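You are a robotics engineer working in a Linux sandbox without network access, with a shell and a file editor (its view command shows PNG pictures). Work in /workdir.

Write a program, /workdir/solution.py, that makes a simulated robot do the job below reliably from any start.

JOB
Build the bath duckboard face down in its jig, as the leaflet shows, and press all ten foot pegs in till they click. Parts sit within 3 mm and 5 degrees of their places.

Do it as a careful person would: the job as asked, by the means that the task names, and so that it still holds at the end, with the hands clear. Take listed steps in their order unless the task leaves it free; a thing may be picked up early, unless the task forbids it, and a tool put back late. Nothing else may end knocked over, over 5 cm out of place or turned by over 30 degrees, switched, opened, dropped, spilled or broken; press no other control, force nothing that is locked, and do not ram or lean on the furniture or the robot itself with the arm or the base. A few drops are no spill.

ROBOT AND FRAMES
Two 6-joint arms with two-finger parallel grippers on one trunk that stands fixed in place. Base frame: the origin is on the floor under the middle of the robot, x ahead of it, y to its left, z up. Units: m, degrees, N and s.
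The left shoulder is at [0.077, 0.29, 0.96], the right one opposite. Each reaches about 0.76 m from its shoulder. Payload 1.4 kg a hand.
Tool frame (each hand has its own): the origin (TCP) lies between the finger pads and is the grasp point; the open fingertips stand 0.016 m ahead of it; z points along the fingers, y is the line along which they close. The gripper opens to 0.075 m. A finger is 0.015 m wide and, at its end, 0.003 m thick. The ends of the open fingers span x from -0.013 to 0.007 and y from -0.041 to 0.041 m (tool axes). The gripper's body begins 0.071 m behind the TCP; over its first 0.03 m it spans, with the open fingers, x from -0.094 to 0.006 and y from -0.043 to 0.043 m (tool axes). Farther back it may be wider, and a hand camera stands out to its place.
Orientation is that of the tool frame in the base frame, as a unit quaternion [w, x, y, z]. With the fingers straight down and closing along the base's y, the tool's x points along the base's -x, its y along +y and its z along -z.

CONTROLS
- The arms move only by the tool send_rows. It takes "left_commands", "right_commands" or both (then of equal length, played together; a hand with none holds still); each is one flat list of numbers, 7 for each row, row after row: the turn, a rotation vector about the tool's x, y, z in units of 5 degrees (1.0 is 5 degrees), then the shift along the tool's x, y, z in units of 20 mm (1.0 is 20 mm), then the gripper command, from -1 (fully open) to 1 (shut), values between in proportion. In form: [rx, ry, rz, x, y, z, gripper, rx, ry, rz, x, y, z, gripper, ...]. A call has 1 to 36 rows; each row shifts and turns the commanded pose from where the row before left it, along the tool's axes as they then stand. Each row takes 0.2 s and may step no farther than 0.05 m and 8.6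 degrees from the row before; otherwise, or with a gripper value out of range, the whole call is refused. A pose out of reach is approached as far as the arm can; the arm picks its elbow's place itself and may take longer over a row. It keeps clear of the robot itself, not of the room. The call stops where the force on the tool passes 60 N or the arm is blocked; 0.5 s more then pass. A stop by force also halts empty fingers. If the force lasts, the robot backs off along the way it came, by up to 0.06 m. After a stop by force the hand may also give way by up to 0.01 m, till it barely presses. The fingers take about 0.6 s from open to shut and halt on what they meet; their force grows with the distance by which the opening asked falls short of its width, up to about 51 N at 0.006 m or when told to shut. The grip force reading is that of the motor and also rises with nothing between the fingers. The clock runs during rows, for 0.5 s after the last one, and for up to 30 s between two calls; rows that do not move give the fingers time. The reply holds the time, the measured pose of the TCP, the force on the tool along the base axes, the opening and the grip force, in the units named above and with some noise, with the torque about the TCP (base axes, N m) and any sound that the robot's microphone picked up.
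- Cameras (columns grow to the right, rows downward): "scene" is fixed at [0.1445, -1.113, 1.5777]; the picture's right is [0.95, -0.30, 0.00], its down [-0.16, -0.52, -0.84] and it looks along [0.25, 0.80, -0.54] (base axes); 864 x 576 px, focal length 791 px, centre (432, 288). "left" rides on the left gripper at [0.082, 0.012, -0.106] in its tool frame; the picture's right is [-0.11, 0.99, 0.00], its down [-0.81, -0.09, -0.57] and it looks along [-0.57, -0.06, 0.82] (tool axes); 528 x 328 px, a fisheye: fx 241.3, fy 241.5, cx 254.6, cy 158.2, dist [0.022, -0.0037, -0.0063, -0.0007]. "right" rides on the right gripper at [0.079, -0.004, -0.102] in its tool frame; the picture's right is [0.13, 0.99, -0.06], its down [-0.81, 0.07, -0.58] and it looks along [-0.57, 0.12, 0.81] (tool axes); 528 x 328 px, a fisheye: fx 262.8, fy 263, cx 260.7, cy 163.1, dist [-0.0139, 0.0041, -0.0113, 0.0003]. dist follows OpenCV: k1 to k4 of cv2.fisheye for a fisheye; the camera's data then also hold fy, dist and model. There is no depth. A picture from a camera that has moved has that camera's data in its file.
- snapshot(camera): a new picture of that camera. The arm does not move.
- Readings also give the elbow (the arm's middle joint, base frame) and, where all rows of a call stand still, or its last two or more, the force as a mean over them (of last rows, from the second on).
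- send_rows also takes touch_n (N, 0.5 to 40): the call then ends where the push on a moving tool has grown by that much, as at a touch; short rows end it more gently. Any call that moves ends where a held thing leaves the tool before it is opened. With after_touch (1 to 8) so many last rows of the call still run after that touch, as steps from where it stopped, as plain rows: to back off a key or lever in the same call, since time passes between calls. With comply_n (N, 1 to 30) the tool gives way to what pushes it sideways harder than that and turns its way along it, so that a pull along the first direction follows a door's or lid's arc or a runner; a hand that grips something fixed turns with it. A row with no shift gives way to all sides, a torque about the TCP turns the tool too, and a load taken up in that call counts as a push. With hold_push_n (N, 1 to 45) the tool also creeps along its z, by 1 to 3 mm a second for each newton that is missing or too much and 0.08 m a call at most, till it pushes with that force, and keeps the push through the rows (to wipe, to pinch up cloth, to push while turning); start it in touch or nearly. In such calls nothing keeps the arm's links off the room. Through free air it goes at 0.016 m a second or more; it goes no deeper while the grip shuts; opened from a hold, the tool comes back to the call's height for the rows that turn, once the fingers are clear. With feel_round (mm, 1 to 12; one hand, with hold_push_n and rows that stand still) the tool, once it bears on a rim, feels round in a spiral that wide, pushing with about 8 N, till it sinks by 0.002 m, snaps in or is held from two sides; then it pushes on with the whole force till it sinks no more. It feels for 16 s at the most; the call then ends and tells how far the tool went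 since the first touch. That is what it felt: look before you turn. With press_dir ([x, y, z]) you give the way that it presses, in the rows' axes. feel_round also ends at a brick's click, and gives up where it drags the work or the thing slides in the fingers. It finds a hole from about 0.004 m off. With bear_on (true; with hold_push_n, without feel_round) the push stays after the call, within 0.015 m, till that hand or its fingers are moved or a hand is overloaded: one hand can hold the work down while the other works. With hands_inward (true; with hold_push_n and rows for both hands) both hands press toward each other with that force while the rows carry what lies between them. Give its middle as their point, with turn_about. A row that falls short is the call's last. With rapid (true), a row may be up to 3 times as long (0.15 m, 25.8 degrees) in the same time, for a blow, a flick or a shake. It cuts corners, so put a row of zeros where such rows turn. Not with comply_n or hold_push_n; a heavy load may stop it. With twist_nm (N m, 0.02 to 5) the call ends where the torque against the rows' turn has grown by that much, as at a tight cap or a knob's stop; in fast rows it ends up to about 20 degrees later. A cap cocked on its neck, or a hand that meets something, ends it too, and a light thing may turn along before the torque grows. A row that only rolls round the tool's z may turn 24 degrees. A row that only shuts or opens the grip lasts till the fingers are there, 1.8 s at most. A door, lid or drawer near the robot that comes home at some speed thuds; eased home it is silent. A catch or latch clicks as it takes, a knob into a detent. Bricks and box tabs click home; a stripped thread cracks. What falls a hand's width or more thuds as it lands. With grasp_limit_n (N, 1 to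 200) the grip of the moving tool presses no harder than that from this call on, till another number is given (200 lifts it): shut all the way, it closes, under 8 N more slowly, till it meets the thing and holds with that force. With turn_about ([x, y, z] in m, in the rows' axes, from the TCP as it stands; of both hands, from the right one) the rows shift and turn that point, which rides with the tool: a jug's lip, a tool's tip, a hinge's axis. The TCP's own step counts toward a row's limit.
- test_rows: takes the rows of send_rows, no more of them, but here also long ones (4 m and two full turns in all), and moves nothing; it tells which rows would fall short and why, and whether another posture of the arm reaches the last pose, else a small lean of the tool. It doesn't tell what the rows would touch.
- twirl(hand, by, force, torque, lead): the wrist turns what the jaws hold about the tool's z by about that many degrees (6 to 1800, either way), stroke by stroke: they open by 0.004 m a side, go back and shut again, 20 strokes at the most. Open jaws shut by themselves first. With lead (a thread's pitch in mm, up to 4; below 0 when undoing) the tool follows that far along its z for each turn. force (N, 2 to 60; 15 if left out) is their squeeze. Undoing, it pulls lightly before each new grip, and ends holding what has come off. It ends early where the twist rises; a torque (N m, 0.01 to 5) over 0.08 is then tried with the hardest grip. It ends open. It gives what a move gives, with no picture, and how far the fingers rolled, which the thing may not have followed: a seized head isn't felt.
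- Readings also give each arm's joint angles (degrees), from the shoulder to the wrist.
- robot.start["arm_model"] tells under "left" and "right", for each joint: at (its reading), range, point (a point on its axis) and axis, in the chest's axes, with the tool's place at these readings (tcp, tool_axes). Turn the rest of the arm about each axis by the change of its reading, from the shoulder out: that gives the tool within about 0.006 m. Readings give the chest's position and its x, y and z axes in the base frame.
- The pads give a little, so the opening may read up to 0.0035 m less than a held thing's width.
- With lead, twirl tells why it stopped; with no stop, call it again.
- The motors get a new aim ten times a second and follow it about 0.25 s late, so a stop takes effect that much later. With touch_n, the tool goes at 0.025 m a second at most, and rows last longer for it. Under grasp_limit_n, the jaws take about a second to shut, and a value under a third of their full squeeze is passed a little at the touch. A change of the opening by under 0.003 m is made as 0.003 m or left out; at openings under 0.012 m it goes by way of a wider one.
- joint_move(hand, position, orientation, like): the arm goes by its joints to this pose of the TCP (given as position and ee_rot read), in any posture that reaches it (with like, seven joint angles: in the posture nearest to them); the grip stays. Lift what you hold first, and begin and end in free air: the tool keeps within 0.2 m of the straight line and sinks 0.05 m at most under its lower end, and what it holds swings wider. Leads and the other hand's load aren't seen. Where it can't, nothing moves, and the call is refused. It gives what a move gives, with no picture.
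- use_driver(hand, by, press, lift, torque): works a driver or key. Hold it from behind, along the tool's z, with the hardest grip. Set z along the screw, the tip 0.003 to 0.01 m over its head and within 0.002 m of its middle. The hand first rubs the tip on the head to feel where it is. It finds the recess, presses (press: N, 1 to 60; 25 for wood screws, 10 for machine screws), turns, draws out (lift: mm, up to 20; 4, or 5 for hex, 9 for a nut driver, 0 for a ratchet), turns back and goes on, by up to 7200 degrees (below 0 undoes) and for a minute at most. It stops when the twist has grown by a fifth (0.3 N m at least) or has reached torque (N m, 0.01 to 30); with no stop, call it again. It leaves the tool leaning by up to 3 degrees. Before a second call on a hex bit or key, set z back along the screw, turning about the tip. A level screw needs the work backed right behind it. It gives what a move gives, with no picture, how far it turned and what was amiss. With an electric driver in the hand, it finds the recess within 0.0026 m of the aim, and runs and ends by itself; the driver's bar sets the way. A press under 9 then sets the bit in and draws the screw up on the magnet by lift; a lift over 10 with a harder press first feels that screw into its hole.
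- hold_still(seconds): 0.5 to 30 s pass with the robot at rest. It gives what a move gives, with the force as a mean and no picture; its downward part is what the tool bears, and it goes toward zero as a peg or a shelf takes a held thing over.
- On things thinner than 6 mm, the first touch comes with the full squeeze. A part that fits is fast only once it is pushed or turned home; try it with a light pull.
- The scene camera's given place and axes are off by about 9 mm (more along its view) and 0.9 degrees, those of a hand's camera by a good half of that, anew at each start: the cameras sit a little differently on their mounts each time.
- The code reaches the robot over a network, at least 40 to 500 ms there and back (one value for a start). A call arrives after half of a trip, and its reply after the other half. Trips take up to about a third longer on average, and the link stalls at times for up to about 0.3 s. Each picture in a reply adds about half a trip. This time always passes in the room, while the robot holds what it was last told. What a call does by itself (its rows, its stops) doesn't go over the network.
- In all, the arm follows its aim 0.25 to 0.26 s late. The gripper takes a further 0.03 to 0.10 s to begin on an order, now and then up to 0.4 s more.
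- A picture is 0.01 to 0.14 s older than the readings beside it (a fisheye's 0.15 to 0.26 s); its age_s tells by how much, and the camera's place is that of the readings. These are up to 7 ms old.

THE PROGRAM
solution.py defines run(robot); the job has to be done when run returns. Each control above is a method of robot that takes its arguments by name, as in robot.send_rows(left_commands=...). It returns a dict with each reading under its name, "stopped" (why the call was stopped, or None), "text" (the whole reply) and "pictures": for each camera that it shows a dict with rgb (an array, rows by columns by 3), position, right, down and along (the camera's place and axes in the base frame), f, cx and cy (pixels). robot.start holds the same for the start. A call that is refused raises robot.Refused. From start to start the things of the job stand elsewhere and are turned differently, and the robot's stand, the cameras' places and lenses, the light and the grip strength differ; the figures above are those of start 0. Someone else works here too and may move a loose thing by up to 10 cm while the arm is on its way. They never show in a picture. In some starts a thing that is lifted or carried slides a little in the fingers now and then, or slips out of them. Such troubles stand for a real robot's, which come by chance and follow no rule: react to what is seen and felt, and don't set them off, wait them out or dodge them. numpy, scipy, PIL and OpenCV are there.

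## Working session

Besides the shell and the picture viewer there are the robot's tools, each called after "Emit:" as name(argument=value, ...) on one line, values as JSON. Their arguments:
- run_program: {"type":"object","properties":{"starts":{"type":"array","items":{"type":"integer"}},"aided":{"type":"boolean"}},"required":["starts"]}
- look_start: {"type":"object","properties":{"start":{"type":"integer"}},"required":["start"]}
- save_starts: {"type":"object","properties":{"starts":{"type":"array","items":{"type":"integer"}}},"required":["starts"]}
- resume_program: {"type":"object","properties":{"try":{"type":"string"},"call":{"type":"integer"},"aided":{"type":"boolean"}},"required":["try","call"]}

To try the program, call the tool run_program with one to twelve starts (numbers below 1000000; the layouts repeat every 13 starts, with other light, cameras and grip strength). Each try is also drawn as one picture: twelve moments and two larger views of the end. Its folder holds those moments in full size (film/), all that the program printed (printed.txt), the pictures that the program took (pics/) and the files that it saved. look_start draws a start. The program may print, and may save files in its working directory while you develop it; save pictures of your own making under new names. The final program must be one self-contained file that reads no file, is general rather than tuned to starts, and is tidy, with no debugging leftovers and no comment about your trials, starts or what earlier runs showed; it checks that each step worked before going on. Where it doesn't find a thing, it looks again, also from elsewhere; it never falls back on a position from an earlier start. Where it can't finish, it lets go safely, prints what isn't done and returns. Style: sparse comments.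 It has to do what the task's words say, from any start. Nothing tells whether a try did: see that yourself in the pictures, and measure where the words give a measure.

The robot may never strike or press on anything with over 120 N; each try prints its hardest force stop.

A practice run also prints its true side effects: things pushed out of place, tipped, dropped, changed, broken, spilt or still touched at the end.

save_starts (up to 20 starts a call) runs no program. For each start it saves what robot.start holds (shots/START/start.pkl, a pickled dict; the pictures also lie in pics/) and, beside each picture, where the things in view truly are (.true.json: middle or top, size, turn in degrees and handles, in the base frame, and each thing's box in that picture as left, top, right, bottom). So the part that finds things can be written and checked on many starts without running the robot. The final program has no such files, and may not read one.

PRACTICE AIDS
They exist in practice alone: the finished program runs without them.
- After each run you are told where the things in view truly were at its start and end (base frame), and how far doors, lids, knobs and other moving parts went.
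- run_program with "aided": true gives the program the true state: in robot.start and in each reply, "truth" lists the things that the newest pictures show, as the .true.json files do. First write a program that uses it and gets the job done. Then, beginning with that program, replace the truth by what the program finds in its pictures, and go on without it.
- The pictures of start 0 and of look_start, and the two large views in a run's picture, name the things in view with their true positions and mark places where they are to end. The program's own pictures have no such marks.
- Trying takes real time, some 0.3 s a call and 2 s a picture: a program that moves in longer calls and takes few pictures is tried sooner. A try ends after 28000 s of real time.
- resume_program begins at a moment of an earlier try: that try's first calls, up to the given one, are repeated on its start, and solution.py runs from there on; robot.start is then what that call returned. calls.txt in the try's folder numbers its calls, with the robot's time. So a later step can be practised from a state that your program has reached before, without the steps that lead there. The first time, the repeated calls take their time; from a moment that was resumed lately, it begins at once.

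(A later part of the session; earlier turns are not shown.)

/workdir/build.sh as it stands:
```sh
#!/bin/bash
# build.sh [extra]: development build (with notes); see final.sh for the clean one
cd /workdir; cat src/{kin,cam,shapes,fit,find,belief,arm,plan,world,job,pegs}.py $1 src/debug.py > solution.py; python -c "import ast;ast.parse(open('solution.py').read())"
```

```bash
cd /workdir && cat src/find.py; cat sm.py; cat n.sh; cat show.py
```

```text
def from_above(view, z, cell):
    """The work area redrawn from above: its points, colours and where the view shows it."""
    points = np.stack(np.meshgrid(np.arange(0.15, 0.85, cell), np.arange(-0.65, 0.8, cell), [z], indexing="ij"), -1)[:, :, 0]
    uv = view.project(points)
    return points, sample(view.rgb, uv), sample(view.usable, uv) > 0.99


def peaks(score, size, floor):
    cells = np.argwhere((score == ndimage.maximum_filter(score, size)) & (score > floor))
    return tuple(cells[np.argsort(-score[tuple(cells.T)])].T)


def darkness(rgb, shown, size):
    """By what share each cell is darker than what lies round it."""
    grey = rgb[..., :2].mean(2) + 10
    ground = cv2.morphologyEx(grey, cv2.MORPH_CLOSE, cv2.getStructuringElement(cv2.MORPH_ELLIPSE, (size, size)))
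    return (1 - grey / ground) * shown


def match_marks(view, z, dark, clear, period, keep=4):
    """Poses at which the dark points fall on dark marks and the clear points do not."""
    cell = 0.003
    points, rgb, shown = from_above(view, z, cell)
    marks = cv2.GaussianBlur(np.minimum(darkness(rgb, shown, 9), 0.4), (0, 0), 0.8)
    found = []
    for yaw in np.arange(0, period, 2.5 * DEG):
        kernel = np.zeros((121, 121), np.float32)
        for spots, weight in ((dark, 1), (clear, -1)):
            np.add.at(kernel, tuple(np.int32(np.round(spots @ about(2, yaw).T / cell + 60)).T[:2]), weight / len(spots))
        score = cv2.filter2D(marks, -1, kernel, borderType=cv2.BORDER_CONSTANT)
        best = np.unravel_index(score.argmax(), score.shape)
        found.append((score[best], pose(about(2, yaw), points[best])))
    return [T for _, T in sorted(found, key=lambda entry: -entry[0])[:keep]]


def find_jig(view, level, scale):
    fits = []
    for size in (scale - 0.02, scale + 0.02):
        shape = jig_shape(size)
        grid = np.mgrid[-0.128:0.129:0.004, -0.112:0.113:0.004, 0.003:0.004].reshape(3, -1).T * size
        gap = (np.abs(grid[:, None] - shape.boxes[1:, :3]) - shape.boxes[1:, 3:]).max(2).min(1)
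        for T in match_marks(view, level + PLATE * size, grid[gap < 0], grid[(gap > 0.005) & (gap < 0.03)], np.pi, 2):
            fits.append(search(view, shape, T, [1.5, 1.5, 2, 6, 6, 6], count=500))
    return max(fits, key=lambda found: found.count * found.support)


def find_block(view, level, scale):
    shape, holes = drilled_shape(scale, BLOCK, []), BLOCK_HOLES * scale
    between = (holes[:, None] + 0.018 * np.array([heading(k * np.pi / 4) for k in range(8)])).reshape(-1, 3)
    fits = [search(view, shape, T @ shift([step, 0, 0]), [0.7, 0.7, 3, 5, 5, 4], count=300)
            for T in match_marks(view, level + BLOCK[2], holes, between, 2 * np.pi, 6) for step in (-0.046, 0, 0.046)]
    return max(fits, key=lambda found: found.count * found.support)


def dark_spots(view, z):
    """Where a view has small round marks that may be holes."""
    points, rgb, shown = from_above(view, z, 0.0015)
    grey = cv2.GaussianBlur(rgb[..., 0], (0, 0), 1.0) + 10
    ring = cv2.circle(np.zeros((13, 13), np.uint8), (6, 6), 5, 1)
    score = (1 - grey / cv2.erode(grey, ring)) * cv2.erode(np.uint8(shown), ring)
    return points[peaks(score, 7, 0.15)][:80]


def find_bars(view, shape, span, z):
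    """Poses of all slats or battens in a view, from pairs of holes that lie span apart."""
    fits = []
    spots = dark_spots(view, z)
    for a, b in itertools.combinations(spots, 2):
        if abs(norm(b - a) / span - 1) < 0.07:
            T = pose(about(2, np.arctan2(*(b - a)[1::-1])), (a + b) / 2)
            found = fit(view, shape, T, [3, 1.5, 1.5, 4, 4, 5], reaches=(3, 2, 2))
            if found.support > 0.6 and found.count > 0.4 * len(shape.rows):
                fits.append(found)
    kept = []
    for found in sorted(fits, key=lambda found: -found.count):
        axis = apply(found.T, np.linspace(-0.1, 0.1, 21)[:, None] * [1, 0, 0])
        if all(shape.distance(apply(inv(other.T), axis) * [1, 1, 0]).min() > 0.004 for other in kept):
            kept.append(found)
    return kept


def round_heads(view, z):
    """Where a view has dark round things of the size of a peg's head."""
    cell = 0.0015
    points, rgb, shown = from_above(view, z, cell)
    green = cv2.GaussianBlur(np.log(rgb[..., 1] + 10), (0, 0), 1.0)
    slope = np.array(np.gradient(green))
    slope *= shown / (norm(slope, axis=0) + 0.015)
    outward = np.mgrid[-8:9, -8:9] * cell
    radius = norm(outward, axis=0) + 1e-9
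    ring = np.exp(-((radius - HEAD_R) / 0.0012) ** 2)
    score = sum(cv2.filter2D(part, -1, axis / radius * ring / ring.sum()) for part, axis in zip(slope, outward))
    return points[peaks(score * shown, 7, 0.45)][:60]


def pale_shanks(view, z):
    """Middles and directions of short pale bars with something dark at an end."""
    cell = 0.0015
    points, rgb, shown = from_above(view, z, cell)
    blue, grey = (cv2.GaussianBlur(np.log(channel + 10), (0, 0), 0.8) for channel in (rgb[..., 2], rgb.mean(2)))
    cells = np.argwhere(cv2.morphologyEx(blue, cv2.MORPH_TOPHAT, np.ones((7, 7), np.uint8)) * shown > 0.15)[:20000]
    score, yaws = np.zeros(shown.shape), np.zeros(shown.shape)
    for yaw in np.arange(36 * bool(len(cells))) * 10 * DEG:
        def at(image, spots):
            offsets = np.array(spots) * 0.001 / cell @ about(2, yaw)[:2, :2].T
            return sample(image, (cells + offsets[:, None])[..., ::-1])
        along = [(-6, 0), (0, 0), (6, 0)]
        beside = np.sort(at(blue, [(-4, 7), (5, 7), (-4, -7), (5, -7), (16, 0)]), 0)[-3:].mean(0)
        head = at(grey, [(-15, 0), (-15, 4), (-15, -4)]).mean(0)
        here = np.minimum(at(blue, along).min(0) - beside, at(grey, along).min(0) - head - 0.2)
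        better = here > score[tuple(cells.T)]
        score[tuple(cells[better].T)], yaws[tuple(cells[better].T)] = here[better], yaw
    best = peaks(score, 9, 0.15)
    return list(zip(points[best], yaws[best]))[:60]


def resting(view, point, height, things, floor):
    """Where the sight line through a point is that high over the floor, or over a top that it meets."""
    spots = [(view.on_level(point, thing.place[2] + height), thing) for thing in things if thing.kind != "peg"]
    return [view.on_level(point, floor + height)] + [
        spot for spot, thing in spots if thing.shape.distance(apply(inv(thing.T), spot - height * UP)) < 0.003]


def lying(head, yaw, scale):
    """Pose of a peg on its side, with its head at a point and its tip toward a heading."""
    return pose(about(2, yaw) @ about(1, -np.pi / 2), head - scale * HEAD_H / 2 * heading(yaw))


def stance(T):
    """1 for an upright peg, 0 for a lying one and -1 for one on its head."""
    return int(T[2, 2] / 0.8)


def peg_merit(view, shape, found, things):
    """How well a fitted peg shows: its edges, an evenly dark head and a pale shank."""
    eye = view.T[:3, 3]

    def shades(points):
        hidden = [thing.shape.hides(apply(inv(thing.T), eye), apply(inv(thing.T), points), 0.0005) for thing in things]
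        uv = view.project(points)
        return np.log(sample(view.rgb, uv)[(sample(view.usable, uv) > 0.99) & ~np.any(hidden, 0)].mean(1) + 10)

    if found.count < 18:
        return 0.0
    middle, way = apply(found.T, HEAD), stance(found.T)
    across = unit(np.cross(middle - eye, view.T[:3, 0]))
    circle = about(2, np.arange(12) * 30 * DEG)[:, :2, 0] @ [across, np.cross(unit(middle - eye), across)]
    head = shades(middle + np.r_[0.0055 * circle, 0.003 * circle])
    ground = shades(middle + 0.0125 * circle + 0.02 * unit(eye - middle))
    shank = shades(apply(found.T, np.outer([-0.028, -0.024, -0.02], UP) * shape.scale))
    if len(head) < 12 or len(ground) < 5:
        return 0.0
    dark = np.percentile(head, 60 + 25 * way)
    pale = 1.0 if way > 0 else np.median(shank) - dark if len(shank) else 0.0
    contrast = np.percentile(ground, 80) - dark + 0.6 * (way == 0)
    return found.support * min(pale / 0.45, contrast / 0.35, 1) - 0.1 * (way < 0)


def find_pegs(view, shape, level, things, mouths):
    """Fits of the pegs that stand in a hole or at the block, lie about or stand on their heads."""
    s = shape.scale
    guesses = [(shift(mouth + (HEAD_H + 0.007) * UP), [3, 3, 0.1, 1.2, 1.2, 5]) for mouth in mouths]
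    for point, yaw in pale_shanks(view, level + 0.008):
        for middle, way in itertools.product(resting(view, point, s * HEAD_R, things, level - MAT / 3), (yaw, yaw + np.pi)):
            guesses.append((lying(middle - 0.016 * s * heading(way), way, s), [8, 6, 0.1, 3, 3, 3]))
    for top in round_heads(view, level + 0.004 + s * (PEG_L - HEAD_H / 2)) - s * HEAD:
        if any(thing.kind == "block" and thing.shape.distance(apply(inv(thing.T), top) * [1, 1, 0]) < 0.008 for thing in things):
            guesses.append((shift(top), [2, 2, 0.1, 3, 3, 1]))
    for point in round_heads(view, level + 0.01):
        for middle in resting(view, point, s * HEAD_H / 2, things, level - MAT / 3):
            guesses.append((pose(about(0, np.pi), middle + s * HEAD), [2, 2, 0.1, 3, 3, 3]))
    rated, kept = [], []
    for T, spread in guesses:
        near = [thing for thing in things if thing.kind != "peg" and thing.shape.distance(apply(inv(thing.T), T[:3, 3])) < 0.08]
        found = fit(view, shape, T, spread, near, (4, 3, 2))
        if peg_merit(view, shape, found, near) > 0.4:
            found = search(view, shape, T, spread, near, 200)
            rated.append((peg_merit(view, shape, found, near), found._replace(information=found.information + inv(covariance(spread)))))
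    for merit, found in sorted(rated, key=lambda entry: -entry[0] ** 2 * entry[1].count):
        least = np.interp(norm((found.T - view.T)[:3, 3]), [0.22, 0.36], [0.63, 0.75])
        if merit > least and 0.19 < found.T[0, 3] < 0.77 and not any(same_peg(view, found.T, other.T) for other in kept):
            kept.append(found._replace(support=merit))
    return kept


def same_peg(view, first, second):
    """Whether two poses of a peg cover each other in a view."""
    a, b = (view.on_level(apply(T, [HEAD] if stance(T) else [HEAD, 4 * HEAD]), first[2, 3]) for T in (first, second))
    return norm(a[0] - b[0]) < 0.012 or norm(a[:, None] - b, axis=2).min() < 0.005
# sm.py RUN START... : compact story of each try
import sys,re,glob
for s in sys.argv[2:]:
    out=[];tries=miss=0;push=None
    for l in open(glob.glob(f'runs/{sys.argv[1]}_start{s}')[0]+'/notes.txt'):
        w=l.split()
        if len(w)<4 or not re.match(r'c\d+$',w[0]): out.append(l.strip()[:100]); continue
        k=w[3]; nums=lambda: [float(x) for x in re.findall(r'-?\d+\.?\d*',' '.join(w[4:]))]
        if k=='plan': out.append(f"\n {w[0]} {w[2]} {w[4][0]}{w[5]}{w[6][0]} {w[7]}" if not out or 'FAIL' in out[-1] else f"| {w[0]} {w[4][0]}{w[5]}{w[6][0]} {float(w[7]):.0f}"); miss=0
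        elif k=='miss': miss+=1
        elif k=='LEFT': out.append(f"m{miss} z{nums()[5]:.1f}")
        elif k=='HOP': out.append(f"\n {w[0]} {w[2]} {w[4]}{w[8][0]} t{float(w[10]):.0f} l{float(w[12]):.0f} o{float(w[14]):.0f}>{w[15]}"); tries=0
        elif k=='closed' and len(w)==5: out.append(f"w{float(w[4]):.0f}")
        elif k=='try': tries+=1
        elif k=='push':
            if w[4]=='12': out.append(f"x{tries}"); first=None
            if w[-1]=='1': first=w[4]
            push=w[4]
        elif k=='eased': out.append(f"snap{first} z{nums()[2]:.1f}")
        elif k in('FAILED','STOP','MOVED','RESTLESS'): out.append(k+' '+' '.join(w[4:])[:50])
    t=' '.join(out); t=re.sub(r'(z-?\d+\.\d|w\d+) \n',r'\1 |',t)
    print('==',s,t)
#!/bin/bash
# n.sh START : notes of the latest run of that start
cat $(ls -d /workdir/runs/*_start$1 /workdir/runs/*_start$1_* 2>/dev/null | sort | tail -1)/notes.txt
# show.py START|RUNDIR cols zoom [c(rop)|r(aw)|-] pic numbers...
from dev import *
K=kept(sys.argv[1]); z=float(sys.argv[3]); o=sys.argv[4]; ims=[]
for a in sys.argv[5:]:
  for i in (range(int(a.split(':')[0]),min(len(K),int(a.split(':')[1])+1)) if ':' in a else [int(a)]):
    v,th,s=K[i][:3]; im=draw(v,[] if 'r' in o else [(shape_of(k,s),T) for k,T in th],z)
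    if v.dist is None: im=cv2.resize(im,None,fx=.57,fy=.57,interpolation=cv2.INTER_AREA)
    if 'c' in o: im=im[int(80*z):int(240*z),int(165*z):int(355*z)]
    im=im.copy(); cv2.putText(im,str(i),(4,20),0,.7,(0,255,0),2); ims.append(im)
mont(ims,'v/a.png',int(sys.argv[2]))
```

```bash
cd /workdir && ./build.sh src/x15.py && cat src/belief.py && cat dev.py
```

```text
class Belief:
    """Kalman estimate of the parts' scale, the jig's place and the errors of the arms and cameras."""

    def __init__(self, scene_pose):
        mm = 0.001
        spreads = {"scale": [0.04], "level": [0.015], "jig": [0.1] * 3,
                   "scene": [0.7 * DEG] * 3 + [6 * mm, 6 * mm, 12 * mm]}
        for side in BASES:
            spreads.update({(side, "base"): np.r_[np.array([0.25, 0.2, 0.1]) * DEG, 2.5 * mm, 2.5 * mm, 1.5 * mm],
                            (side, "joints"): np.array([0.7, 0.8, 0.5, 2, 1.6, 3]) * DEG,
                            (side, "sag"): np.array([0.01, 0.6, 0.8, 1.3, 1.5, 0.01]) * DEG,
                            (side, "play"): np.full(6, 0.1 * DEG),
                            (side, "tool"): [0.25 * DEG] * 3 + [0.5 * mm, 0.4 * mm, 1.0 * mm],
                            (side, "drift"): np.array([0.12, 0.08, 0.1, 0.2, 0.2, 0.2]) * DEG})
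        ends = np.cumsum([len(s) for s in spreads.values()])
        self.index = {key: np.arange(end - len(s), end) for (key, s), end in zip(spreads.items(), ends)}
        self.spread = np.concatenate(list(spreads.values()))
        self.x, self.P = np.zeros(ends[-1]), np.diag(self.spread ** 2)
        self.x[:2] = 0.97, 0.745
        stoop = np.zeros(ends[-1])
        for side in BASES:
            self.x[self.index[side, "sag"]] = np.array([0, 0.9, 1.0, 2.5, -5.2, 0]) * DEG
            self.x[self.index[side, "tool"][3:]] = -0.9 * mm, 0, -1.5 * mm
            stoop[self.index[side, "base"][1]] = 0.8 * DEG  # the trunk's pitch, which both arms share
        self.x -= stoop
        self.P += np.outer(stoop, stoop)
        self.scene_pose, self.mounts = scene_pose, {}

    @property
    def scale(self):
        return self.x[0]

    @property
    def level(self):
        """Height of the mat's top."""
        return self.x[1]

    def hand(self, side, q, way=0.0, x=None):
        """True tool pose at motor angles q, when the joints last moved the given way."""
        x = self.x if x is None else x
        base, joints, sag, play, tool, drift = (x[self.index[side, key]] for key in
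                                                ("base", "joints", "sag", "play", "tool", "drift"))
        T = forward(side, q + joints + sag * levers(q) - play * way + drift)
        T[:3, 3] -= BASES[side]
        return pose(rot(base[:3]), base[3:] + BASES[side]) @ T @ nudge(tool)

    def motors(self, side, T):
        """Motor angles for one true tool pose or many."""
        base, joints, sag, tool, drift = (self.x[self.index[side, key]] for key in ("base", "joints", "sag", "tool", "drift"))
        q = inverse(side, shift(BASES[side]) @ inv(pose(rot(base[:3]), base[3:] + BASES[side])) @ T @ inv(nudge(tool)))
        q = q - joints - drift
        return q - sag * levers(q - sag * levers(q))

    def camera(self, name, state, x=None):
        x = self.x if x is None else x
        if name == "scene":
            return self.scene_pose @ nudge(x[self.index["scene"]])
        return self.hand(name, *state, x) @ self.mounts[name]

    def jig(self, x=None):
        scale, level, px, py, yaw = (self.x if x is None else x)[:5]
        return pose(about(2, yaw), [px, py, level + scale * PLATE])

    def put_jig(self, T):
        k = self.index["jig"]
        self.x[k] = T[0, 3], T[1, 3], self.x[k[2]] + wrap(yaw_of(T) - self.x[k[2]], np.pi)
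        self.P[k], self.P[:, k] = 0, 0
        self.loosen_jig(0.015)

    def loosen_jig(self, distance):
        k = np.r_[self.index["level"], self.index["jig"]]
        self.P[k, k] += (distance * np.array([0.3, 1, 1, 5])) ** 2

    def moved(self, side, travel):
        k, keep = self.index[side, "drift"], np.exp(-0.1 - travel / (25 * DEG))
        self.x[k] *= keep
        self.P[k] *= keep
        self.P[:, k] *= keep
        self.P[k, k] += (1 - keep ** 2) * self.spread[k] ** 2

    def expect(self, camera, state):
        """How each unknown shifts the jig as that camera sees it, and the doubt that follows."""
        frame = inv(self.jig()) @ self.camera(camera, state)
        H = np.zeros((6, len(self.x)))
        for key, index in self.index.items():
            if key in ("scale", "level", "jig", camera) or key[0] == camera:
                for k in index:
                    x = self.x.copy()
                    x[k] += 1e-5
                    seen = inv(self.camera(camera, state, x)) @ self.jig(x)
                    seen[:3, 3] *= self.x[0] / x[0]
                    H[:, k] = six(frame @ seen) / 1e-5
        return H, H @ self.P @ H.T + covariance([0.12, 0.12, 0.05, 0.2, 0.2, 0.4])

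    def update(self, H, doubt, found):
        gain = self.P @ H.T
        self.x = self.x + gain @ np.linalg.solve(doubt, found.step)
        self.P = self.P - gain @ np.linalg.solve(found.information @ doubt + np.eye(6), found.information) @ gain.T
        self.P = (self.P + self.P.T) / 2
import pickle,json,glob,sys,os
for f in [f for f in 'kin cam shapes fit find belief arm plan world job pegs debug'.split() if os.path.exists(f'/workdir/src/{f}.py')]:
    exec(open(f'/workdir/src/{f}.py').read())
from mont import mont
np.set_printoptions(precision=4,suppress=True,linewidth=170)
def truth(s):
    th={}
    for c in ['scene','left','right']:
        for t in json.load(open(f'/workdir/shots/{s}/pics/000_{c}.true.json'))['things']: th[(t['name'],tuple(t['centre']))]=t
    return list(th.values())
def start(s): return pickle.load(open(f'/workdir/shots/{s}/start.pkl','rb'))
def bgr(a): return np.ascontiguousarray(np.clip(a,0,255).astype(np.uint8)[...,::-1])
def tool0(st,side):
    m=st['arm_model'][side]
    return pose(Rotation.from_matrix(np.array(m['tool_axes']).T).as_matrix(), np.array(m['tcp']) + [0, 0, 0.96])
def survey(s):
    d=pickle.load(open(f'/workdir/runs/007_start{s}/log.pkl','rb'))
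    return d['start'],[e for e in d['log'] if e['kind']=='pic']

def qread(r,side):
    a=np.array(r[side+'_joint angles'])[[0,1,3,4,5,6]]; a[4]-=90
    q=a*DEG*([-1,1,1,1,1,-1] if side=='left' else [1,1,1,1,-1,1])
    T=forward(side,q);J=jacobian(side,q); w=r[side+'_ee_rot']
    e=np.r_[(r[side+'_position']-T[:3,3])/1e-4,rotvec(Rotation.from_quat(w[1:]+w[:1]).as_matrix()@T[:3,:3].T)/8e-4,np.zeros(6)]
    return q+np.linalg.lstsq(np.r_[J[:3]/1e-4,J[3:]/8e-4,np.eye(6)/6e-4],e,rcond=None)[0]
def draw(v,items,k=2,mask=False):
    im=cv2.resize(bgr(v.rgb*(0.6+0.4*v.usable[...,None]) if mask else v.rgb),None,fx=k,fy=k,interpolation=cv2.INTER_CUBIC)
    for S,T in items:
        for u in (trace(v,S,T)[1]+0.5)*k-0.5: cv2.circle(im,tuple(int(round(x*8)) for x in u),8,(0,0,255),-1,cv2.LINE_AA,3)
    return im
def jig_truth(th):
    j=[t for t in th if 'jig' in t['name']][0]; s=(j['size'][0]+j['size'][1])/0.51
    return pose(rot([0,0,j['yaw']*DEG]),j['centre'][:2]+[j['foot_top_z'][0]+0.010*s]),s
U6=np.array([1/DEG]*3+[1e3]*3)
def shape_of(kind,s):
    return {'jig':lambda:jig_shape(s),'slat':lambda:drilled_shape(s,SLAT,SLAT_HOLES),'batten':lambda:drilled_shape(s,BATTEN,BATTEN_HOLES),'block':lambda:drilled_shape(s,BLOCK,[]),'peg':lambda:PegShape(s)}[kind]()
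def rundir(r): return sorted(glob.glob(f'/workdir/runs/*_start{r}'))[-1] if '_' not in str(r) else f'/workdir/runs/{r}'
def kept(r):
    K=unflat(pickle.load(open(rundir(r)+'/kept.pkl','rb')))
    class L:
        def __len__(s): return len(K)
        def __getitem__(s,i):
            v=copy.copy(K[i][0]); v.usable=np.float32(np.unpackbits(v.usable)).reshape(v.rgb.shape[:2]); v.rgb=np.float32(v.rgb); return [v]+K[i][1:]
    return L()
```

Emit:
resume_program(try="023_start2", call=171)

```text
start 2: the program ran to its end; ended at 618 s after 26 calls; force stops 0; side effects: none; picture: runs/027_start2/film.png
truly, at the start (base frame, m): duckboard jig middle [0.552, -0.105, 0.76], turned -98.0 degrees; cypress slat middle [0.556, 0.065, 0.752], turned 166.0 degrees; cypress slat middle [0.572, 0.126, 0.752], turned 164.0 degrees; cypress slat middle [0.6, 0.183, 0.752], turned -15.0 degrees; cypress slat middle [0.618, 0.235, 0.752], turned 167.0 degrees; cypress slat middle [0.623, 0.284, 0.752], turned 166.0 degrees; notched batten middle [0.409, -0.242, 0.754], turned -118.0 degrees; notched batten middle [0.464, -0.326, 0.754], turned 76.0 degrees; foot peg middle [0.362, -0.36, 0.764], turned 61.0 degrees; foot peg middle [0.351, -0.404, 0.764], turned -104.0 degrees; foot peg middle [0.32, -0.444, 0.764], turned 119.0 degrees; foot peg middle [0.405, -0.371, 0.764], turned 71.0 degrees; foot peg middle [0.394, -0.415, 0.764], turned -19.0 degrees; foot peg middle [0.383, -0.459, 0.764], turned 108.0 degrees; foot peg middle [0.435, -0.513, 0.753], turned -73.0 degrees; foot peg middle [0.41, -0.542, 0.746], turned -137.0 degrees
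truly, at the end (base frame, m): duckboard jig middle [0.552, -0.106, 0.76], turned -98.0 degrees; cypress slat middle [0.632, -0.117, 0.761], turned -98.0 degrees; cypress slat middle [0.591, -0.111, 0.761], turned 82.0 degrees; cypress slat middle [0.552, -0.106, 0.761], turned -98.0 degrees; cypress slat middle [0.472, -0.095, 0.761], turned 82.0 degrees; cypress slat middle [0.512, -0.1, 0.761], turned 82.0 degrees; notched batten middle [0.409, -0.242, 0.754], turned -118.0 degrees; notched batten middle [0.605, 0.196, 0.754], turned 77.0 degrees; foot peg middle [0.362, -0.36, 0.764], turned 61.0 degrees; foot peg middle [0.351, -0.404, 0.764], turned -104.0 degrees; foot peg middle [0.32, -0.444, 0.764], turned 119.0 degrees; foot peg middle [0.405, -0.371, 0.764], turned 71.0 degrees; foot peg middle [0.394, -0.415, 0.764], turned -19.0 degrees; foot peg middle [0.383, -0.459, 0.764], turned 108.0 degrees; foot peg middle [0.434, -0.513, 0.753], turned -163.0 degrees; foot peg middle [0.41, -0.542, 0.746], turned -137.0 degrees
ack (most recent call last):
  File "solution.py", line 1875, in run
    try: inner(Spy(robot))
         ~~~~~^^^^^^^^^^^^
  File "solution.py", line 1793, in run
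    roll(job, bar, 55 if bar.face == 1 else 64)
    ~~~~^^^^^^^^^^^^^^^^^^^^^^^^^^^^^^^^^^^^^^^
  File "solution.py", line 1773, in roll
    job.approach(arm, bar, grasp)
    ~~~~~~~~~~~~^^^^^^^^^^^^^^^^^
  File "solution.py", line 1306, in approach
    raise Failure("it is not where it was")
<run_path>.Failure: it is not where it was
```

```bash
cd /workdir && ./n.sh 2 | cut -c1-200 | head -40; python show.py 027_start2 2 1.6 r 0:5
```

```text
c0 t0 p-1 ROLL batten 0 16.51 right [596.7 184.0 762.4] tilt 20.00 [35.4 81.7 50.6 -20.9 16.9 74.9]
c4 t555 p-1   jig right 0.75 71 [0.16 0.15 -0.02 0.53 0.36 -0.74] 1.60
c4 t555 p0   refit batten 0.98 81 [1.7 0.34 -0.35 -2.4 1.6 5.6]
c6 t559 p0   jig right 0.77 75 [0.03 0.07 0.09 0.82 0.33 0.27] 1.88
c6 t559 p1   refit batten 1.00 92 [0.94 -0.03 0.10 0.14 -0.05 0.09]
c7 t563 p1 at grasp [-0.18 -0.11 0.06 -2.3 -0.24 -0.68] open 41.14
c8 t565 p1 closed 22.00 23.14
c12 t577 p1   jig scene 0.80 95 [0.01 -0.02 0.00 -0.07 0.29 -0.03] 0.31
c20 t598 p2   jig right 0.69 37 [0.38 0.09 -0.21 -2.4 1.1 -1.3] 4.58
c20 t598 p3 sides [0.65 0.62] [47.0 43.0]
c23 t608 p3   jig scene 0.72 206 [0.00 -0.08 0.01 -0.13 0.01 -0.16] 0.40
c23 t608 p4 ROLL batten 1 14.26 left [620.0 285.6 768.2] tilt 20.00 [-16.4 68.8 64.1 17.9 49.1 18.2]
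c26 t618 p4   jig left 0.66 52 [-0.04 -0.11 0.05 -0.55 -0.61 0.10] 1.05
c26 t618 p5   refit batten 0.43 36 [0.37 -1.1 -0.40 2.8 7.8 4.4]
c26 t618 p5 Traceback (most recent call last):
  File "solution.py", line 1875, in run
    try: inner(Spy(robot))
         ~~~~~^^^^^^^^^^^^
  File "solution.py", line 1793, in run
    roll(job, bar, 55 if bar.face == 1 else 64)
    ~~~~^^^^^^^^^^^^^^^^^^^^^^^^^^^^^^^^^^^^^^^
  File "solution.py", line 1773, in roll
    job.approach(arm, bar, grasp)
    ~~~~~~~~~~~~^^^^^^^^^^^^^^^^^
  File "solution.py", line 1306, in approach
    raise Failure("it is not where it was")
<run_path>.Failure: it is not where it was

c26 t618 p5 real 75.66 cpu 1.33
```

View /workdir/v/a.png

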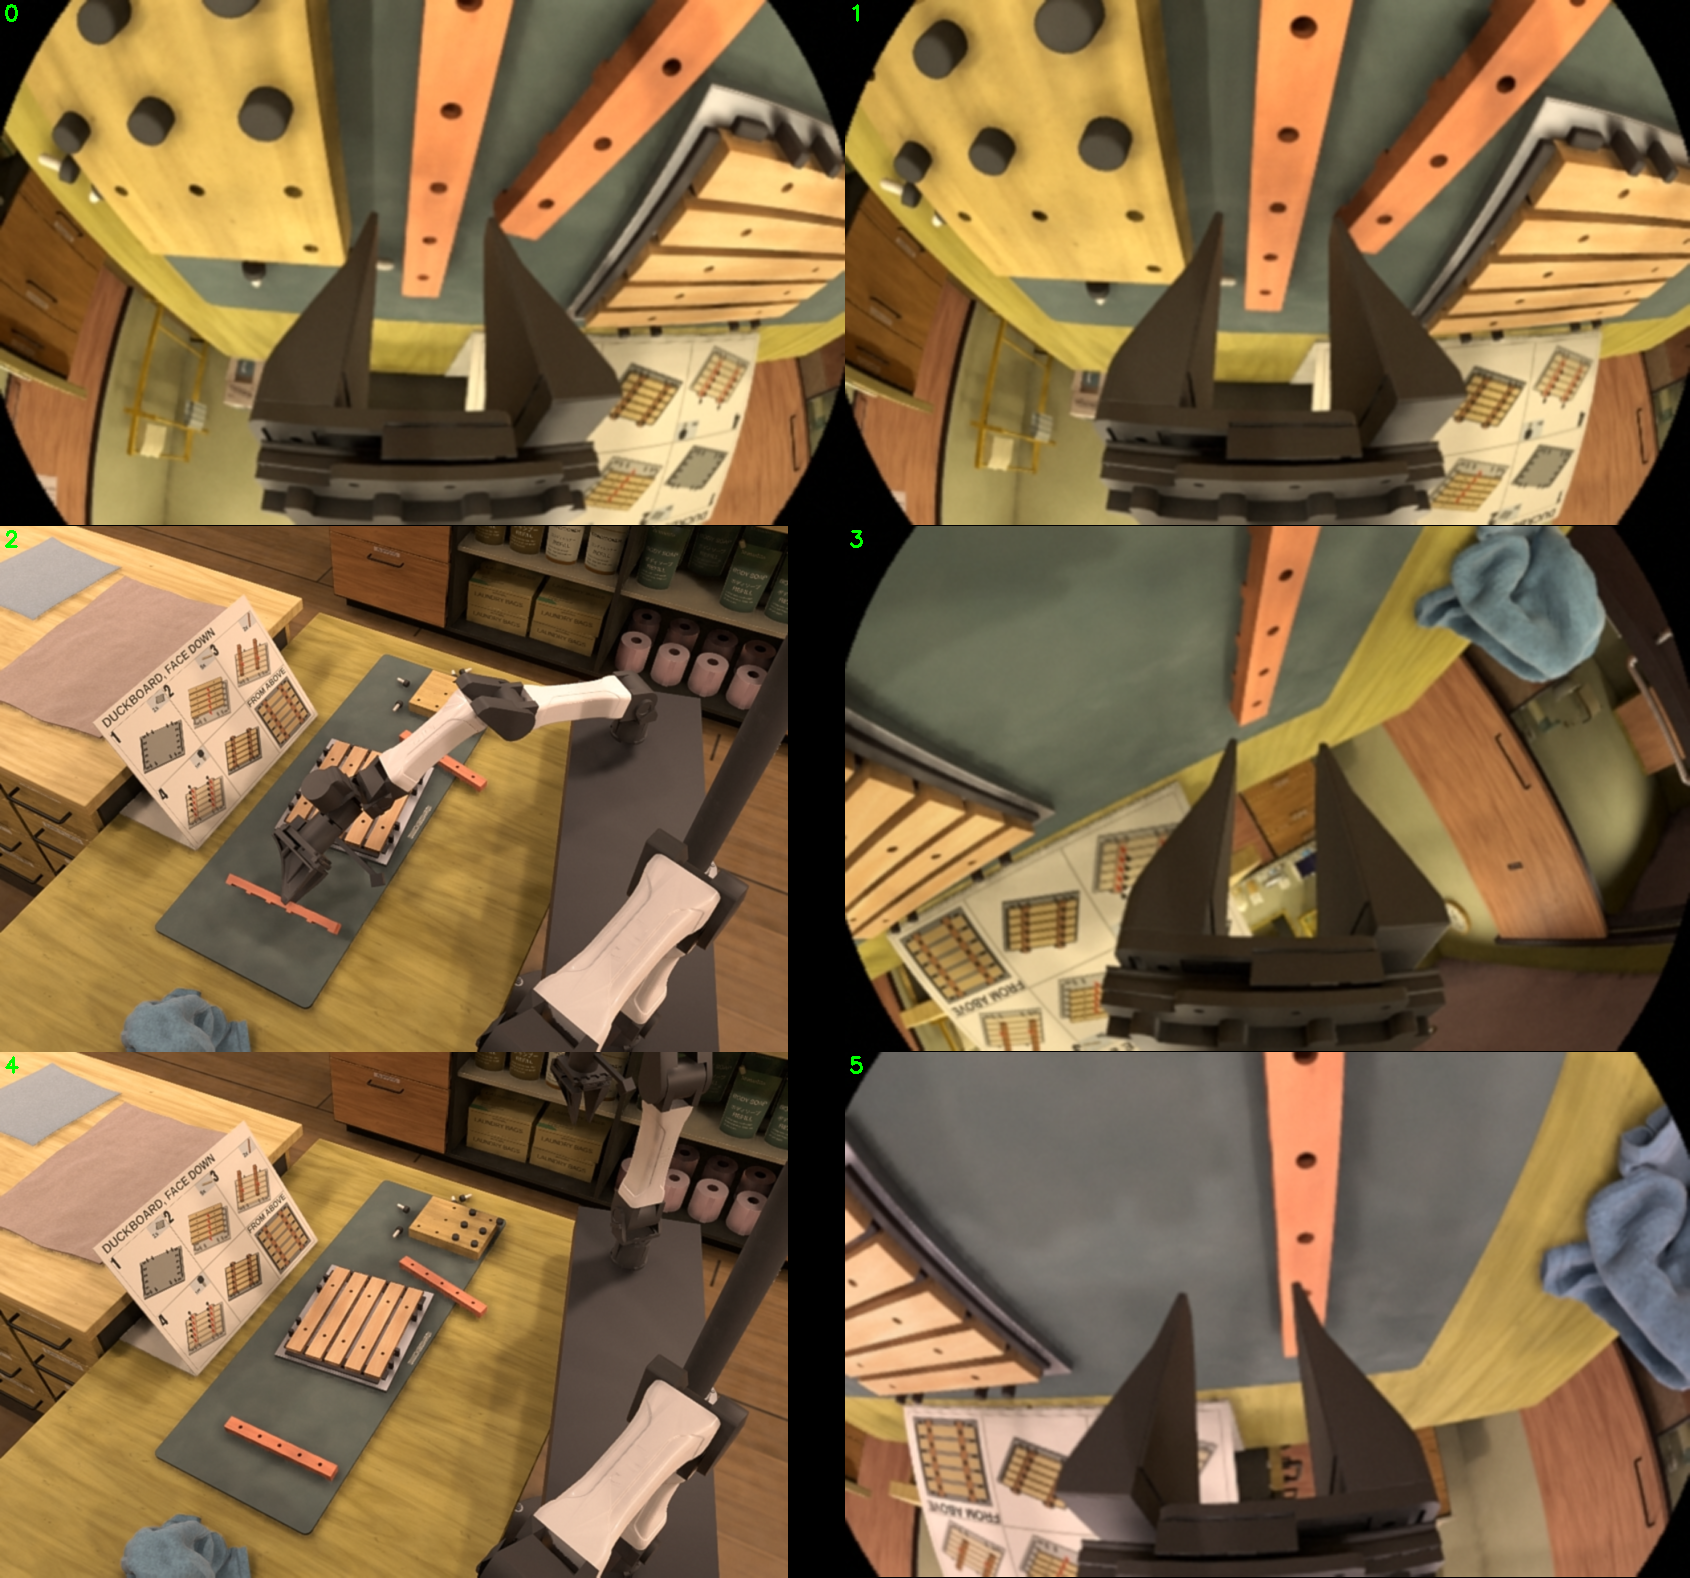

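```bash
cd /workdir
python sm.py 023 1 5 10 | cut -c1-2500
```

```text
== 1 
 c46 p16 s0l 3.96 m4 z-0.2 | c65 s1l 2 m2 z-0.6 | c79 s2l 1 m4 z-0.3 | c97 s3l 1 m2 z-0.3 | c111 s4l 1 m4 z1.7 | c131 b1r 6 m2 z0.4 | c148 b0r 0 m2 z0.0 | c170 p62 Ur t20 l0 o32>7 w14 x1 snap36 z-1.5 | c193 p65 Ur t20 l0 o32>6 w14 x3 snap32 z-1.9 | c223 p68 Ur t20 l0 o32>8 w14 x1 snap32 z-1.7 | c245 p71 Ur t25 l0 o32>9 w14 x1 snap28 z-0.7 | c266 p74 Ur t20 l0 o32>5 w14 x6 snap36 z-1.4 | c310 p78 Ur t45 l0 o32>1 w15 x1 snap44 z1.2 | c334 p81 Ur t45 l0 o32>0 w14 x1 snap44 z0.0 | c358 p84 Lr t25 l8 o32>lay-by w14 | c374 p86 Ll t-35 l0 o32>2 w14 x1 snap20 z0.9 | c394 p89 Lr t20 l-8 o26>lay-by w9 | c409 p91 Ll t20 l0 o32>lay-by w14 | c426 p93 Lr t-30 l0 o32>3 w14 x1 snapNone z4.7 FAILED the peg did not click 29.50 
 c457 p97 Ur t40 l0 o32>3 w15 x0 snap44 z0.5 | c476 p98 Lr t30 l0 o26>lay-by w8 | c489 p100 Lr t-35 l0 o32>4 w14 x1 snapNone z4.7 FAILED the peg did not click 29.50 
 c519 p104 Ul t40 l0 o32>4 w15 x0 snap32 z-0.1
== 5 
 c46 p16 s4l 0.32 m3 z-0.6 | c62 s3l 0 m2 z0.4 | c76 s2l 0 m2 z0.5 | c90 s1l 0 m2 z-0.0 | c104 s0l 0 m2 z-0.0 | c120 b1l 1 m2 z1.1 | c134 b0l 4 m3 z0.4 | c170 p63 Ul t20 l0 o32>6 w13 x2 snap28 z-5.0 | c198 p66 Ul t25 l0 o32>8 w13 x2 snap24 z-3.4 | c222 p69 Ul t25 l0 o32>7 w13 x3 snap36 z-2.3 | c253 p72 Ur t30 l0 o32>4 w13 x1 snap32 z-1.0 | c277 p75 Ul t30 l0 o32>5 w13 x1 snap20 z-1.3 | c299 p78 Ur t40 l0 o32>3 w13 x2 snapNone z0.4 FAILED the peg did not click 30.50 
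 c334 p82 Ul t15 l0 o32>3 w14 x0 snapNone z0.8 FAILED the peg did not click 30.40 
 c361 p86 Ul t15 l0 o32>3 w14 x0 snap16 z-0.4 | c374 p87 Lr t40 l0 o32>lay-by w13 | c390 p89 Lr t-35 l0 o32>2 w13 x1 snapNone z6.5 FAILED the peg did not click 30.50 
 c421 p93 Ul t15 l0 o32>2 w14 x0 snapNone z-1.7 FAILED the peg did not click 30.40 
 c446 p96 Lr t40 l-8 o32>lay-by w15 | c460 p98 Ul t10 l0 o32>2 w14 x0 snapNone z-3.6 FAILED the peg did not click 30.50 
 c487 p101 Ul t10 l0 o32>2 w14 x0 snapNone z-2.5 FAILED the peg did not click 30.50 
 c514 p104 Lr t-20 l0 o32>1 w13 x1 snapNone z1.2 FAILED the peg did not click 30.40 
 c546 p108 Ul t40 l0 o32>1 w14 x0 snapNone z-1.4 FAILED the peg did not click 30.40 
 c573 p111 Ul t35 l0 o32>1 w14 x0 snap20 z-1.7 | c587 p112 Lr t25 l8 o20>lay-by w5 | c604 p114 Ll t-35 l0 o32>9 w13 x1 STOP stopped in row 5 (left hand): the arm was blocked; FAILED stopped in row 5 (left hand): the arm was blocked; 
 c637 p119 Ul t15 l0 o32>9 w14 x0 snapNone z-2.0 FAILED the peg did not click 30.40 
 c666 p123 Ul t15 l0 o32>9 w14 x0 snapNone z-1.5 FAILED the peg did not click 30.50 
 c697 p128 Ul t35 l0 o32>9 w14 x0 snapNone z-0.2 FAILED the peg did not click 30.50
== 10 
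 c43 p16 s4l 0.66 m2 z-0.8 | c57 s3l 0 m2 z-0.2 | c71 s2l 0 m2 z-0.2 | c85 s1l 0 m3 z-0.1 | c101 s0l 0 m3 z0.3 | c119 b1l 0 FAILED it is not where it was 40.90 
 c125 p46 b1l 0.13 m2 z0.1 | c141 b0l 0 m2 z0.1 | c171 p63 Ul t20 l0 o32>1 w14 x1 snap20 z0.6 | c193 p66 Ul t20 l0 o32>0 w14 x1 snap24 z-0.3 | c213 p69 Ul t20 l0 o32>8 w14 x1 snap24 z-0.9 | c233 p72 Ul t25 l0 o32>2 w14 x1 snap24 z-1.3 | c253 p75 Ul t30 l0 o32>3 w14 x1 snap20 z-0.5 | c272 p78 Ul t35 l0 o32>4 w14 x1 snap24 z0.7 | c292 p81 Lr t-35 l0 o32>9 w14 x1 snap24 z-0.0 | c315 p84 Ll t45 l0 o32>lay-by w16 | c332 p86 Ll t-35 l0 o32>6 w14 x1 snap20 z0.2 | c352 p89 Lr t30 l0 o26>lay-by w8 | c369 p91 Ll t-30 l0 o32>7 w14 x2 snapNone z6.0 FAILED the peg did not click 30.20 
 c401 p95 Ul t40 l0 o32>7 w15 x0 snap20 z-0.9 | c413 p96 Lr t35 l0 o26>lay-by w8 | c430 p98 Ll t-35 l0 o32>5 w14 x1 snap20 z-0.2
```

```bash
cd /workdir && grep -E " (push|eased|HOP) " runs/023_start1/notes.txt | sed -n '38,75p' | cut -c1-110; echo; grep -E " (push|eased|HOP) " runs/023_start5/notes.txt | tail -48 | cut -c1-110
```

```text
c300 t778 p78 push 12 [0.51 -0.64 8.0] [-0.10 0.60 10.6] 0
c301 t780 p78 push 16 [-0.49 1.0 0.17] [-7.2 -3.6 13.0] 0
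c302 t782 p78 push 20 [-0.96 0.88 -1.1] [-3.6 -1.5 19.2] 0
c303 t783 p78 push 24 [-1.2 -0.02 -2.2] [-3.5 -1.9 23.1] 0
c304 t785 p78 push 28 [-5.0 -1.4 -7.4] [-2.9 -2.8 25.8] 0
c305 t786 p78 push 32 [-6.7 -1.2 -10.6] [-5.1 -2.4 30.0] 0
c306 t788 p78 push 36 [-6.9 -2.2 -15.9] [-2.2 -1.8 31.8] 1
c307 t789 p78 push 40 [-7.3 -1.8 -16.7] [-1.6 -1.0 34.7] 2
c308 t791 p78 eased [0.68 1.3 -1.4]
c310 t794 p78 HOP U [526.4 -395.2 774.6] right tilt 45.00 lean 0.00 open 32.00 1
c323 t832 p81 push 12 [-4.4 1.1 3.5] [-4.0 -3.0 10.1] 0
c324 t833 p81 push 16 [-5.0 1.2 0.80] [-5.1 -2.6 17.1] 0
c325 t835 p81 push 20 [-6.1 1.1 -2.3] [-11.9 -5.5 23.0] 0
c326 t836 p81 push 24 [-8.4 0.73 -6.5] [-3.7 -2.6 25.1] 0
c327 t838 p81 push 28 [-9.8 -1.3 -13.7] [-11.7 -5.4 29.2] 0
c328 t840 p81 push 32 [-10.1 -0.02 -13.9] [-5.7 -2.6 28.2] 0
c329 t841 p81 push 36 [-9.8 -0.28 -14.1] [-8.5 -4.1 28.9] 0
c330 t843 p81 push 40 [-9.6 0.27 -14.7] [-9.9 -4.7 28.5] 0
c331 t844 p81 push 44 [-8.5 -0.45 -18.7] [-8.0 -3.6 25.3] 1
c332 t846 p81 eased [-0.44 1.7 1.2]
c334 t849 p81 HOP U [452.8 -368.3 774.3] right tilt 45.00 lean 0.00 open 32.00 0
c347 t888 p84 push 12 [-3.3 0.89 2.5] [-6.2 -3.2 10.4] 0
c348 t889 p84 push 16 [-3.9 0.62 -1.2] [-8.2 -3.7 16.1] 0
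c349 t891 p84 push 20 [-4.7 1.3 -3.1] [-4.9 -1.4 20.5] 0
c350 t892 p84 push 24 [-7.1 0.81 -7.2] [-4.3 -1.1 24.6] 0
c351 t894 p84 push 28 [-9.3 -0.22 -14.6] [-7.2 -3.1 28.6] 0
c352 t896 p84 push 32 [-9.1 -0.65 -15.2] [-7.6 -3.2 28.2] 0
c353 t897 p84 push 36 [-9.3 -0.33 -15.3] [-10.4 -4.7 28.4] 0
c354 t899 p84 push 40 [-9.2 -0.54 -15.4] [-9.7 -4.5 27.8] 0
c355 t900 p84 push 44 [-8.1 -1.1 -19.4] [-2.3 -1.4 27.1] 1
c356 t902 p84 eased [0.68 -0.01 0.02]
c358 t905 p84 HOP L [610.1 -397.0 747.7] right tilt 24.74 lean 8.00 open 32.00 lay-by
c374 t959 p86 HOP L [286.1 75.6 744.2] left tilt -35.00 lean 0.00 open 32.00 2
c388 t1006 p89 push 12 [-1.7 1.5 2.6] [-2.1 0.60 11.4] 0
c389 t1008 p89 push 16 [-2.3 1.7 -0.34] [-11.1 4.9 18.3] 0
c390 t1010 p89 push 20 [-3.4 2.8 -7.2] [-10.9 5.4 21.1] 1
c391 t1011 p89 push 24 [-4.1 3.0 -9.0] [-9.3 4.7 25.3] 2
c392 t1013 p89 eased [-0.18 0.27 0.88]

c581 t1566 p112 push 12 [1.6 0.03 -2.7] [-0.40 -1.8 12.2] 0
c582 t1568 p112 push 16 [0.76 -0.04 -4.5] [-6.1 1.0 14.3] 0
c583 t1569 p112 push 20 [-0.11 -0.06 -8.2] [-5.8 1.0 18.9] 1
c584 t1571 p112 push 24 [-1.3 -0.05 -10.0] [-8.2 1.1 22.1] 2
c585 t1572 p112 eased [3.5 1.5 -1.7]
c587 t1575 p112 HOP L [588.0 -143.8 753.7] right tilt 24.74 lean 8.00 open 20.00 lay-by
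c604 t1636 p114 HOP L [285.7 73.0 750.4] left tilt -35.00 lean 0.00 open 32.00 9
c619 t1682 p117 push 12 [-3.6 -0.91 7.1] [-1.2 -1.1 9.4] 0
c620 t1683 p117 push 16 [-4.5 -1.7 -1.9] [-0.40 -0.40 9.7] 0
c621 t1685 p117 push 20 [-3.6 -1.2 -4.4] [-6.2 -0.90 18.2] 0
c622 t1686 p117 push 24 [-3.7 -2.8 -7.8] [-4.6 -0.80 20.6] 0
c623 t1688 p117 push 28 [-5.8 -2.6 -11.4] [-3.2 0.20 20.8] 0
c624 t1690 p117 push 32 [-7.3 -3.2 -15.5] [-0.70 -0.10 23.5] 0
c625 t1691 p117 push 36 [-7.4 -4.5 -17.5] [-3.9 0.60 24.2] 0
c626 t1693 p117 push 40 [-7.2 -3.6 -18.2] [-2.2 -0.30 22.0] 0
c637 t1728 p119 HOP U [544.1 318.1 795.2] left tilt 15.00 lean 0.00 open 32.00 9
c645 t1759 p120 push 12 [3.1 -1.3 1.9] [-2.0 0.10 12.4] 0
c646 t1761 p120 push 16 [2.3 -0.86 0.47] [-3.7 -1.2 13.8] 0
c647 t1763 p120 push 20 [2.7 -0.52 -1.0] [1.5 -1.1 20.0] 0
c648 t1764 p120 push 24 [1.8 -1.5 -2.7] [-5.6 -0.90 22.7] 0
c649 t1766 p120 push 28 [0.14 -1.5 -5.9] [-4.4 -0.20 26.7] 0
c650 t1767 p120 push 32 [-3.1 -2.6 -14.8] [-3.9 -0.60 27.5] 0
c651 t1769 p120 push 36 [-3.0 -2.7 -18.1] [-4.1 -0.20 29.9] 0
c652 t1771 p120 push 40 [-3.6 -2.0 -19.1] [-5.5 0.30 33.2] 0
c653 t1772 p120 push 44 [-3.7 -3.2 -20.3] [-5.0 0.70 37.2] 0
c654 t1774 p120 eased [4.2 0.71 -2.0]
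c666 t1809 p123 HOP U [545.2 318.3 796.2] left tilt 15.00 lean 0.00 open 32.00 9
c674 t1841 p124 push 12 [2.4 -1.5 3.0] [1.3 -0.90 11.4] 0
c675 t1843 p124 push 16 [2.0 -1.6 1.5] [-4.8 -0.20 15.6] 0
c676 t1844 p124 push 20 [1.9 -2.7 -0.31] [-7.5 -0.90 20.9] 0
c677 t1846 p124 push 24 [0.12 -1.4 -2.7] [-0.10 -0.20 23.8] 0
c678 t1847 p124 push 28 [-0.31 -2.1 -5.4] [-5.8 -0.90 25.3] 0
c679 t1849 p124 push 32 [-3.7 -2.7 -12.5] [-5.9 -0.80 28.0] 0
c680 t1851 p124 push 36 [-3.6 -3.7 -17.0] [-2.6 0.20 29.6] 0
c681 t1852 p124 push 40 [-3.9 -3.4 -17.9] [-2.1 -1.2 33.4] 0
c682 t1854 p124 push 44 [-3.8 -4.5 -19.5] [-2.1 0.10 38.0] 0
c683 t1855 p124 eased [3.5 -0.99 -1.5]
c697 t1897 p128 HOP U [546.6 317.8 797.4] left tilt 35.00 lean 0.00 open 32.00 9
c703 t1919 p129 push 12 [3.3 -1.4 1.2] [-0.40 -0.50 13.3] 0
c704 t1921 p129 push 16 [2.6 -1.6 -0.71] [-8.9 -1.3 18.3] 0
c705 t1922 p129 push 20 [1.9 -2.8 -2.5] [-3.5 0.50 22.3] 0
c706 t1924 p129 push 24 [0.20 -2.8 -5.5] [-6.6 -0.80 23.6] 0
c707 t1926 p129 push 28 [-2.8 -2.9 -12.5] [-6.4 -0.40 26.5] 0
c708 t1927 p129 push 32 [-3.5 -3.8 -16.6] [-4.4 -1.2 28.4] 0
c709 t1929 p129 push 36 [-4.0 -3.9 -18.3] [-5.5 0.20 32.1] 0
c710 t1930 p129 push 40 [-4.2 -3.4 -19.4] [-6.3 -0.10 36.5] 0
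c711 t1932 p129 push 44 [-4.1 -3.5 -19.9] [-6.8 -0.20 37.7] 0
c712 t1934 p129 eased [5.0 -1.3 -0.24]
```

```bash
cd /workdir && grep -E "^c6(2[5-9]|3[0-7]) " runs/023_start5/notes.txt | cut -c1-170; grep -c snap runs/023_start*/notes.txt; python - <<'E'
import cv2
im=cv2.imread('runs/023_start5/film.png'); print(im.shape)
E
ls runs/023_start5/ runs/023_start5/film
```

```text
c625 t1691 p117 push 36 [-7.4 -4.5 -17.5] [-3.9 0.60 24.2] 0
c626 t1693 p117 push 40 [-7.2 -3.6 -18.2] [-2.2 -0.30 22.0] 0
c627 t1695 p117 SAID stops so far: 1
c627 t1695 p117 SAID stopped in row 5 (left hand): the arm was blocked; the commanded pose is now the measured one
c627 t1695 p117 STOP stopped in row 5 (left hand): the arm was blocked; the commanded pose is now the measured one
c627 t1695 p117 FAILED stopped in row 5 (left hand): the arm was blocked; the commanded pose is now the measured one 14.40
c628 t1696 p117 SAID stops so far: 1
c629 t1698 p117 SAID stops so far: 1
c630 t1699 p117 SAID stops so far: 1
c631 t1707 p117 SAID stops so far: 1
c632 t1708 p117 SAID stops so far: 1
c633 t1708 p117   jig left 0.74 62 [0.22 -0.25 -0.17 1.9 1.5 0.51] 4.41
c633 t1708 p118   refit block 0.00 0 [0.00 0.00 0.00 0.00 0.00 0.00]
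c634 t1716 p118 SAID stops so far: 1
c635 t1724 p118 SAID stops so far: 1
c636 t1728 p118 SAID stops so far: 1
c637 t1728 p118   jig right 0.58 51 [-0.27 -0.04 0.00 -0.24 -1.4 -1.2] 1.11
c637 t1728 p119   refit block 0.82 40 [0.01 -0.03 0.02 -1.6 -1.3 -0.34]
c637 t1728 p119 found peg U [544.2 317.9 790.2] [0.01 -0.03 -1.00] 1.00 36
c637 t1728 p119 HOP U [544.1 318.1 795.2] left tilt 15.00 lean 0.00 open 32.00 9
runs/023_start0/notes.txt:10
runs/023_start1/notes.txt:10
runs/023_start10/notes.txt:10
runs/023_start11/notes.txt:9
runs/023_start12/notes.txt:10
runs/023_start2/notes.txt:10
runs/023_start3/notes.txt:10
runs/023_start4/notes.txt:0
runs/023_start5/notes.txt:7
runs/023_start7/notes.txt:0
runs/023_start8/notes.txt:7
runs/023_start9/notes.txt:10
(1000, 1280, 3)
runs/023_start5/:
batten.pkl
calls.txt
film
film.png
kept.pkl
notes.txt
peg1.pkl
peg2.pkl
peg3.pkl
peg4.pkl
peg5.pkl
peg6.pkl
peg8.pkl
pics
printed.txt
slat.pkl
solution.py

runs/023_start5/film:
00_0s.png
01_47s.png
02_126s.png
03_232s.png
04_368s.png
05_581s.png
06_863s.png
07_1075s.png
08_1330s.png
09_1741s.png
10_2062s.png
11_2277s.png
```

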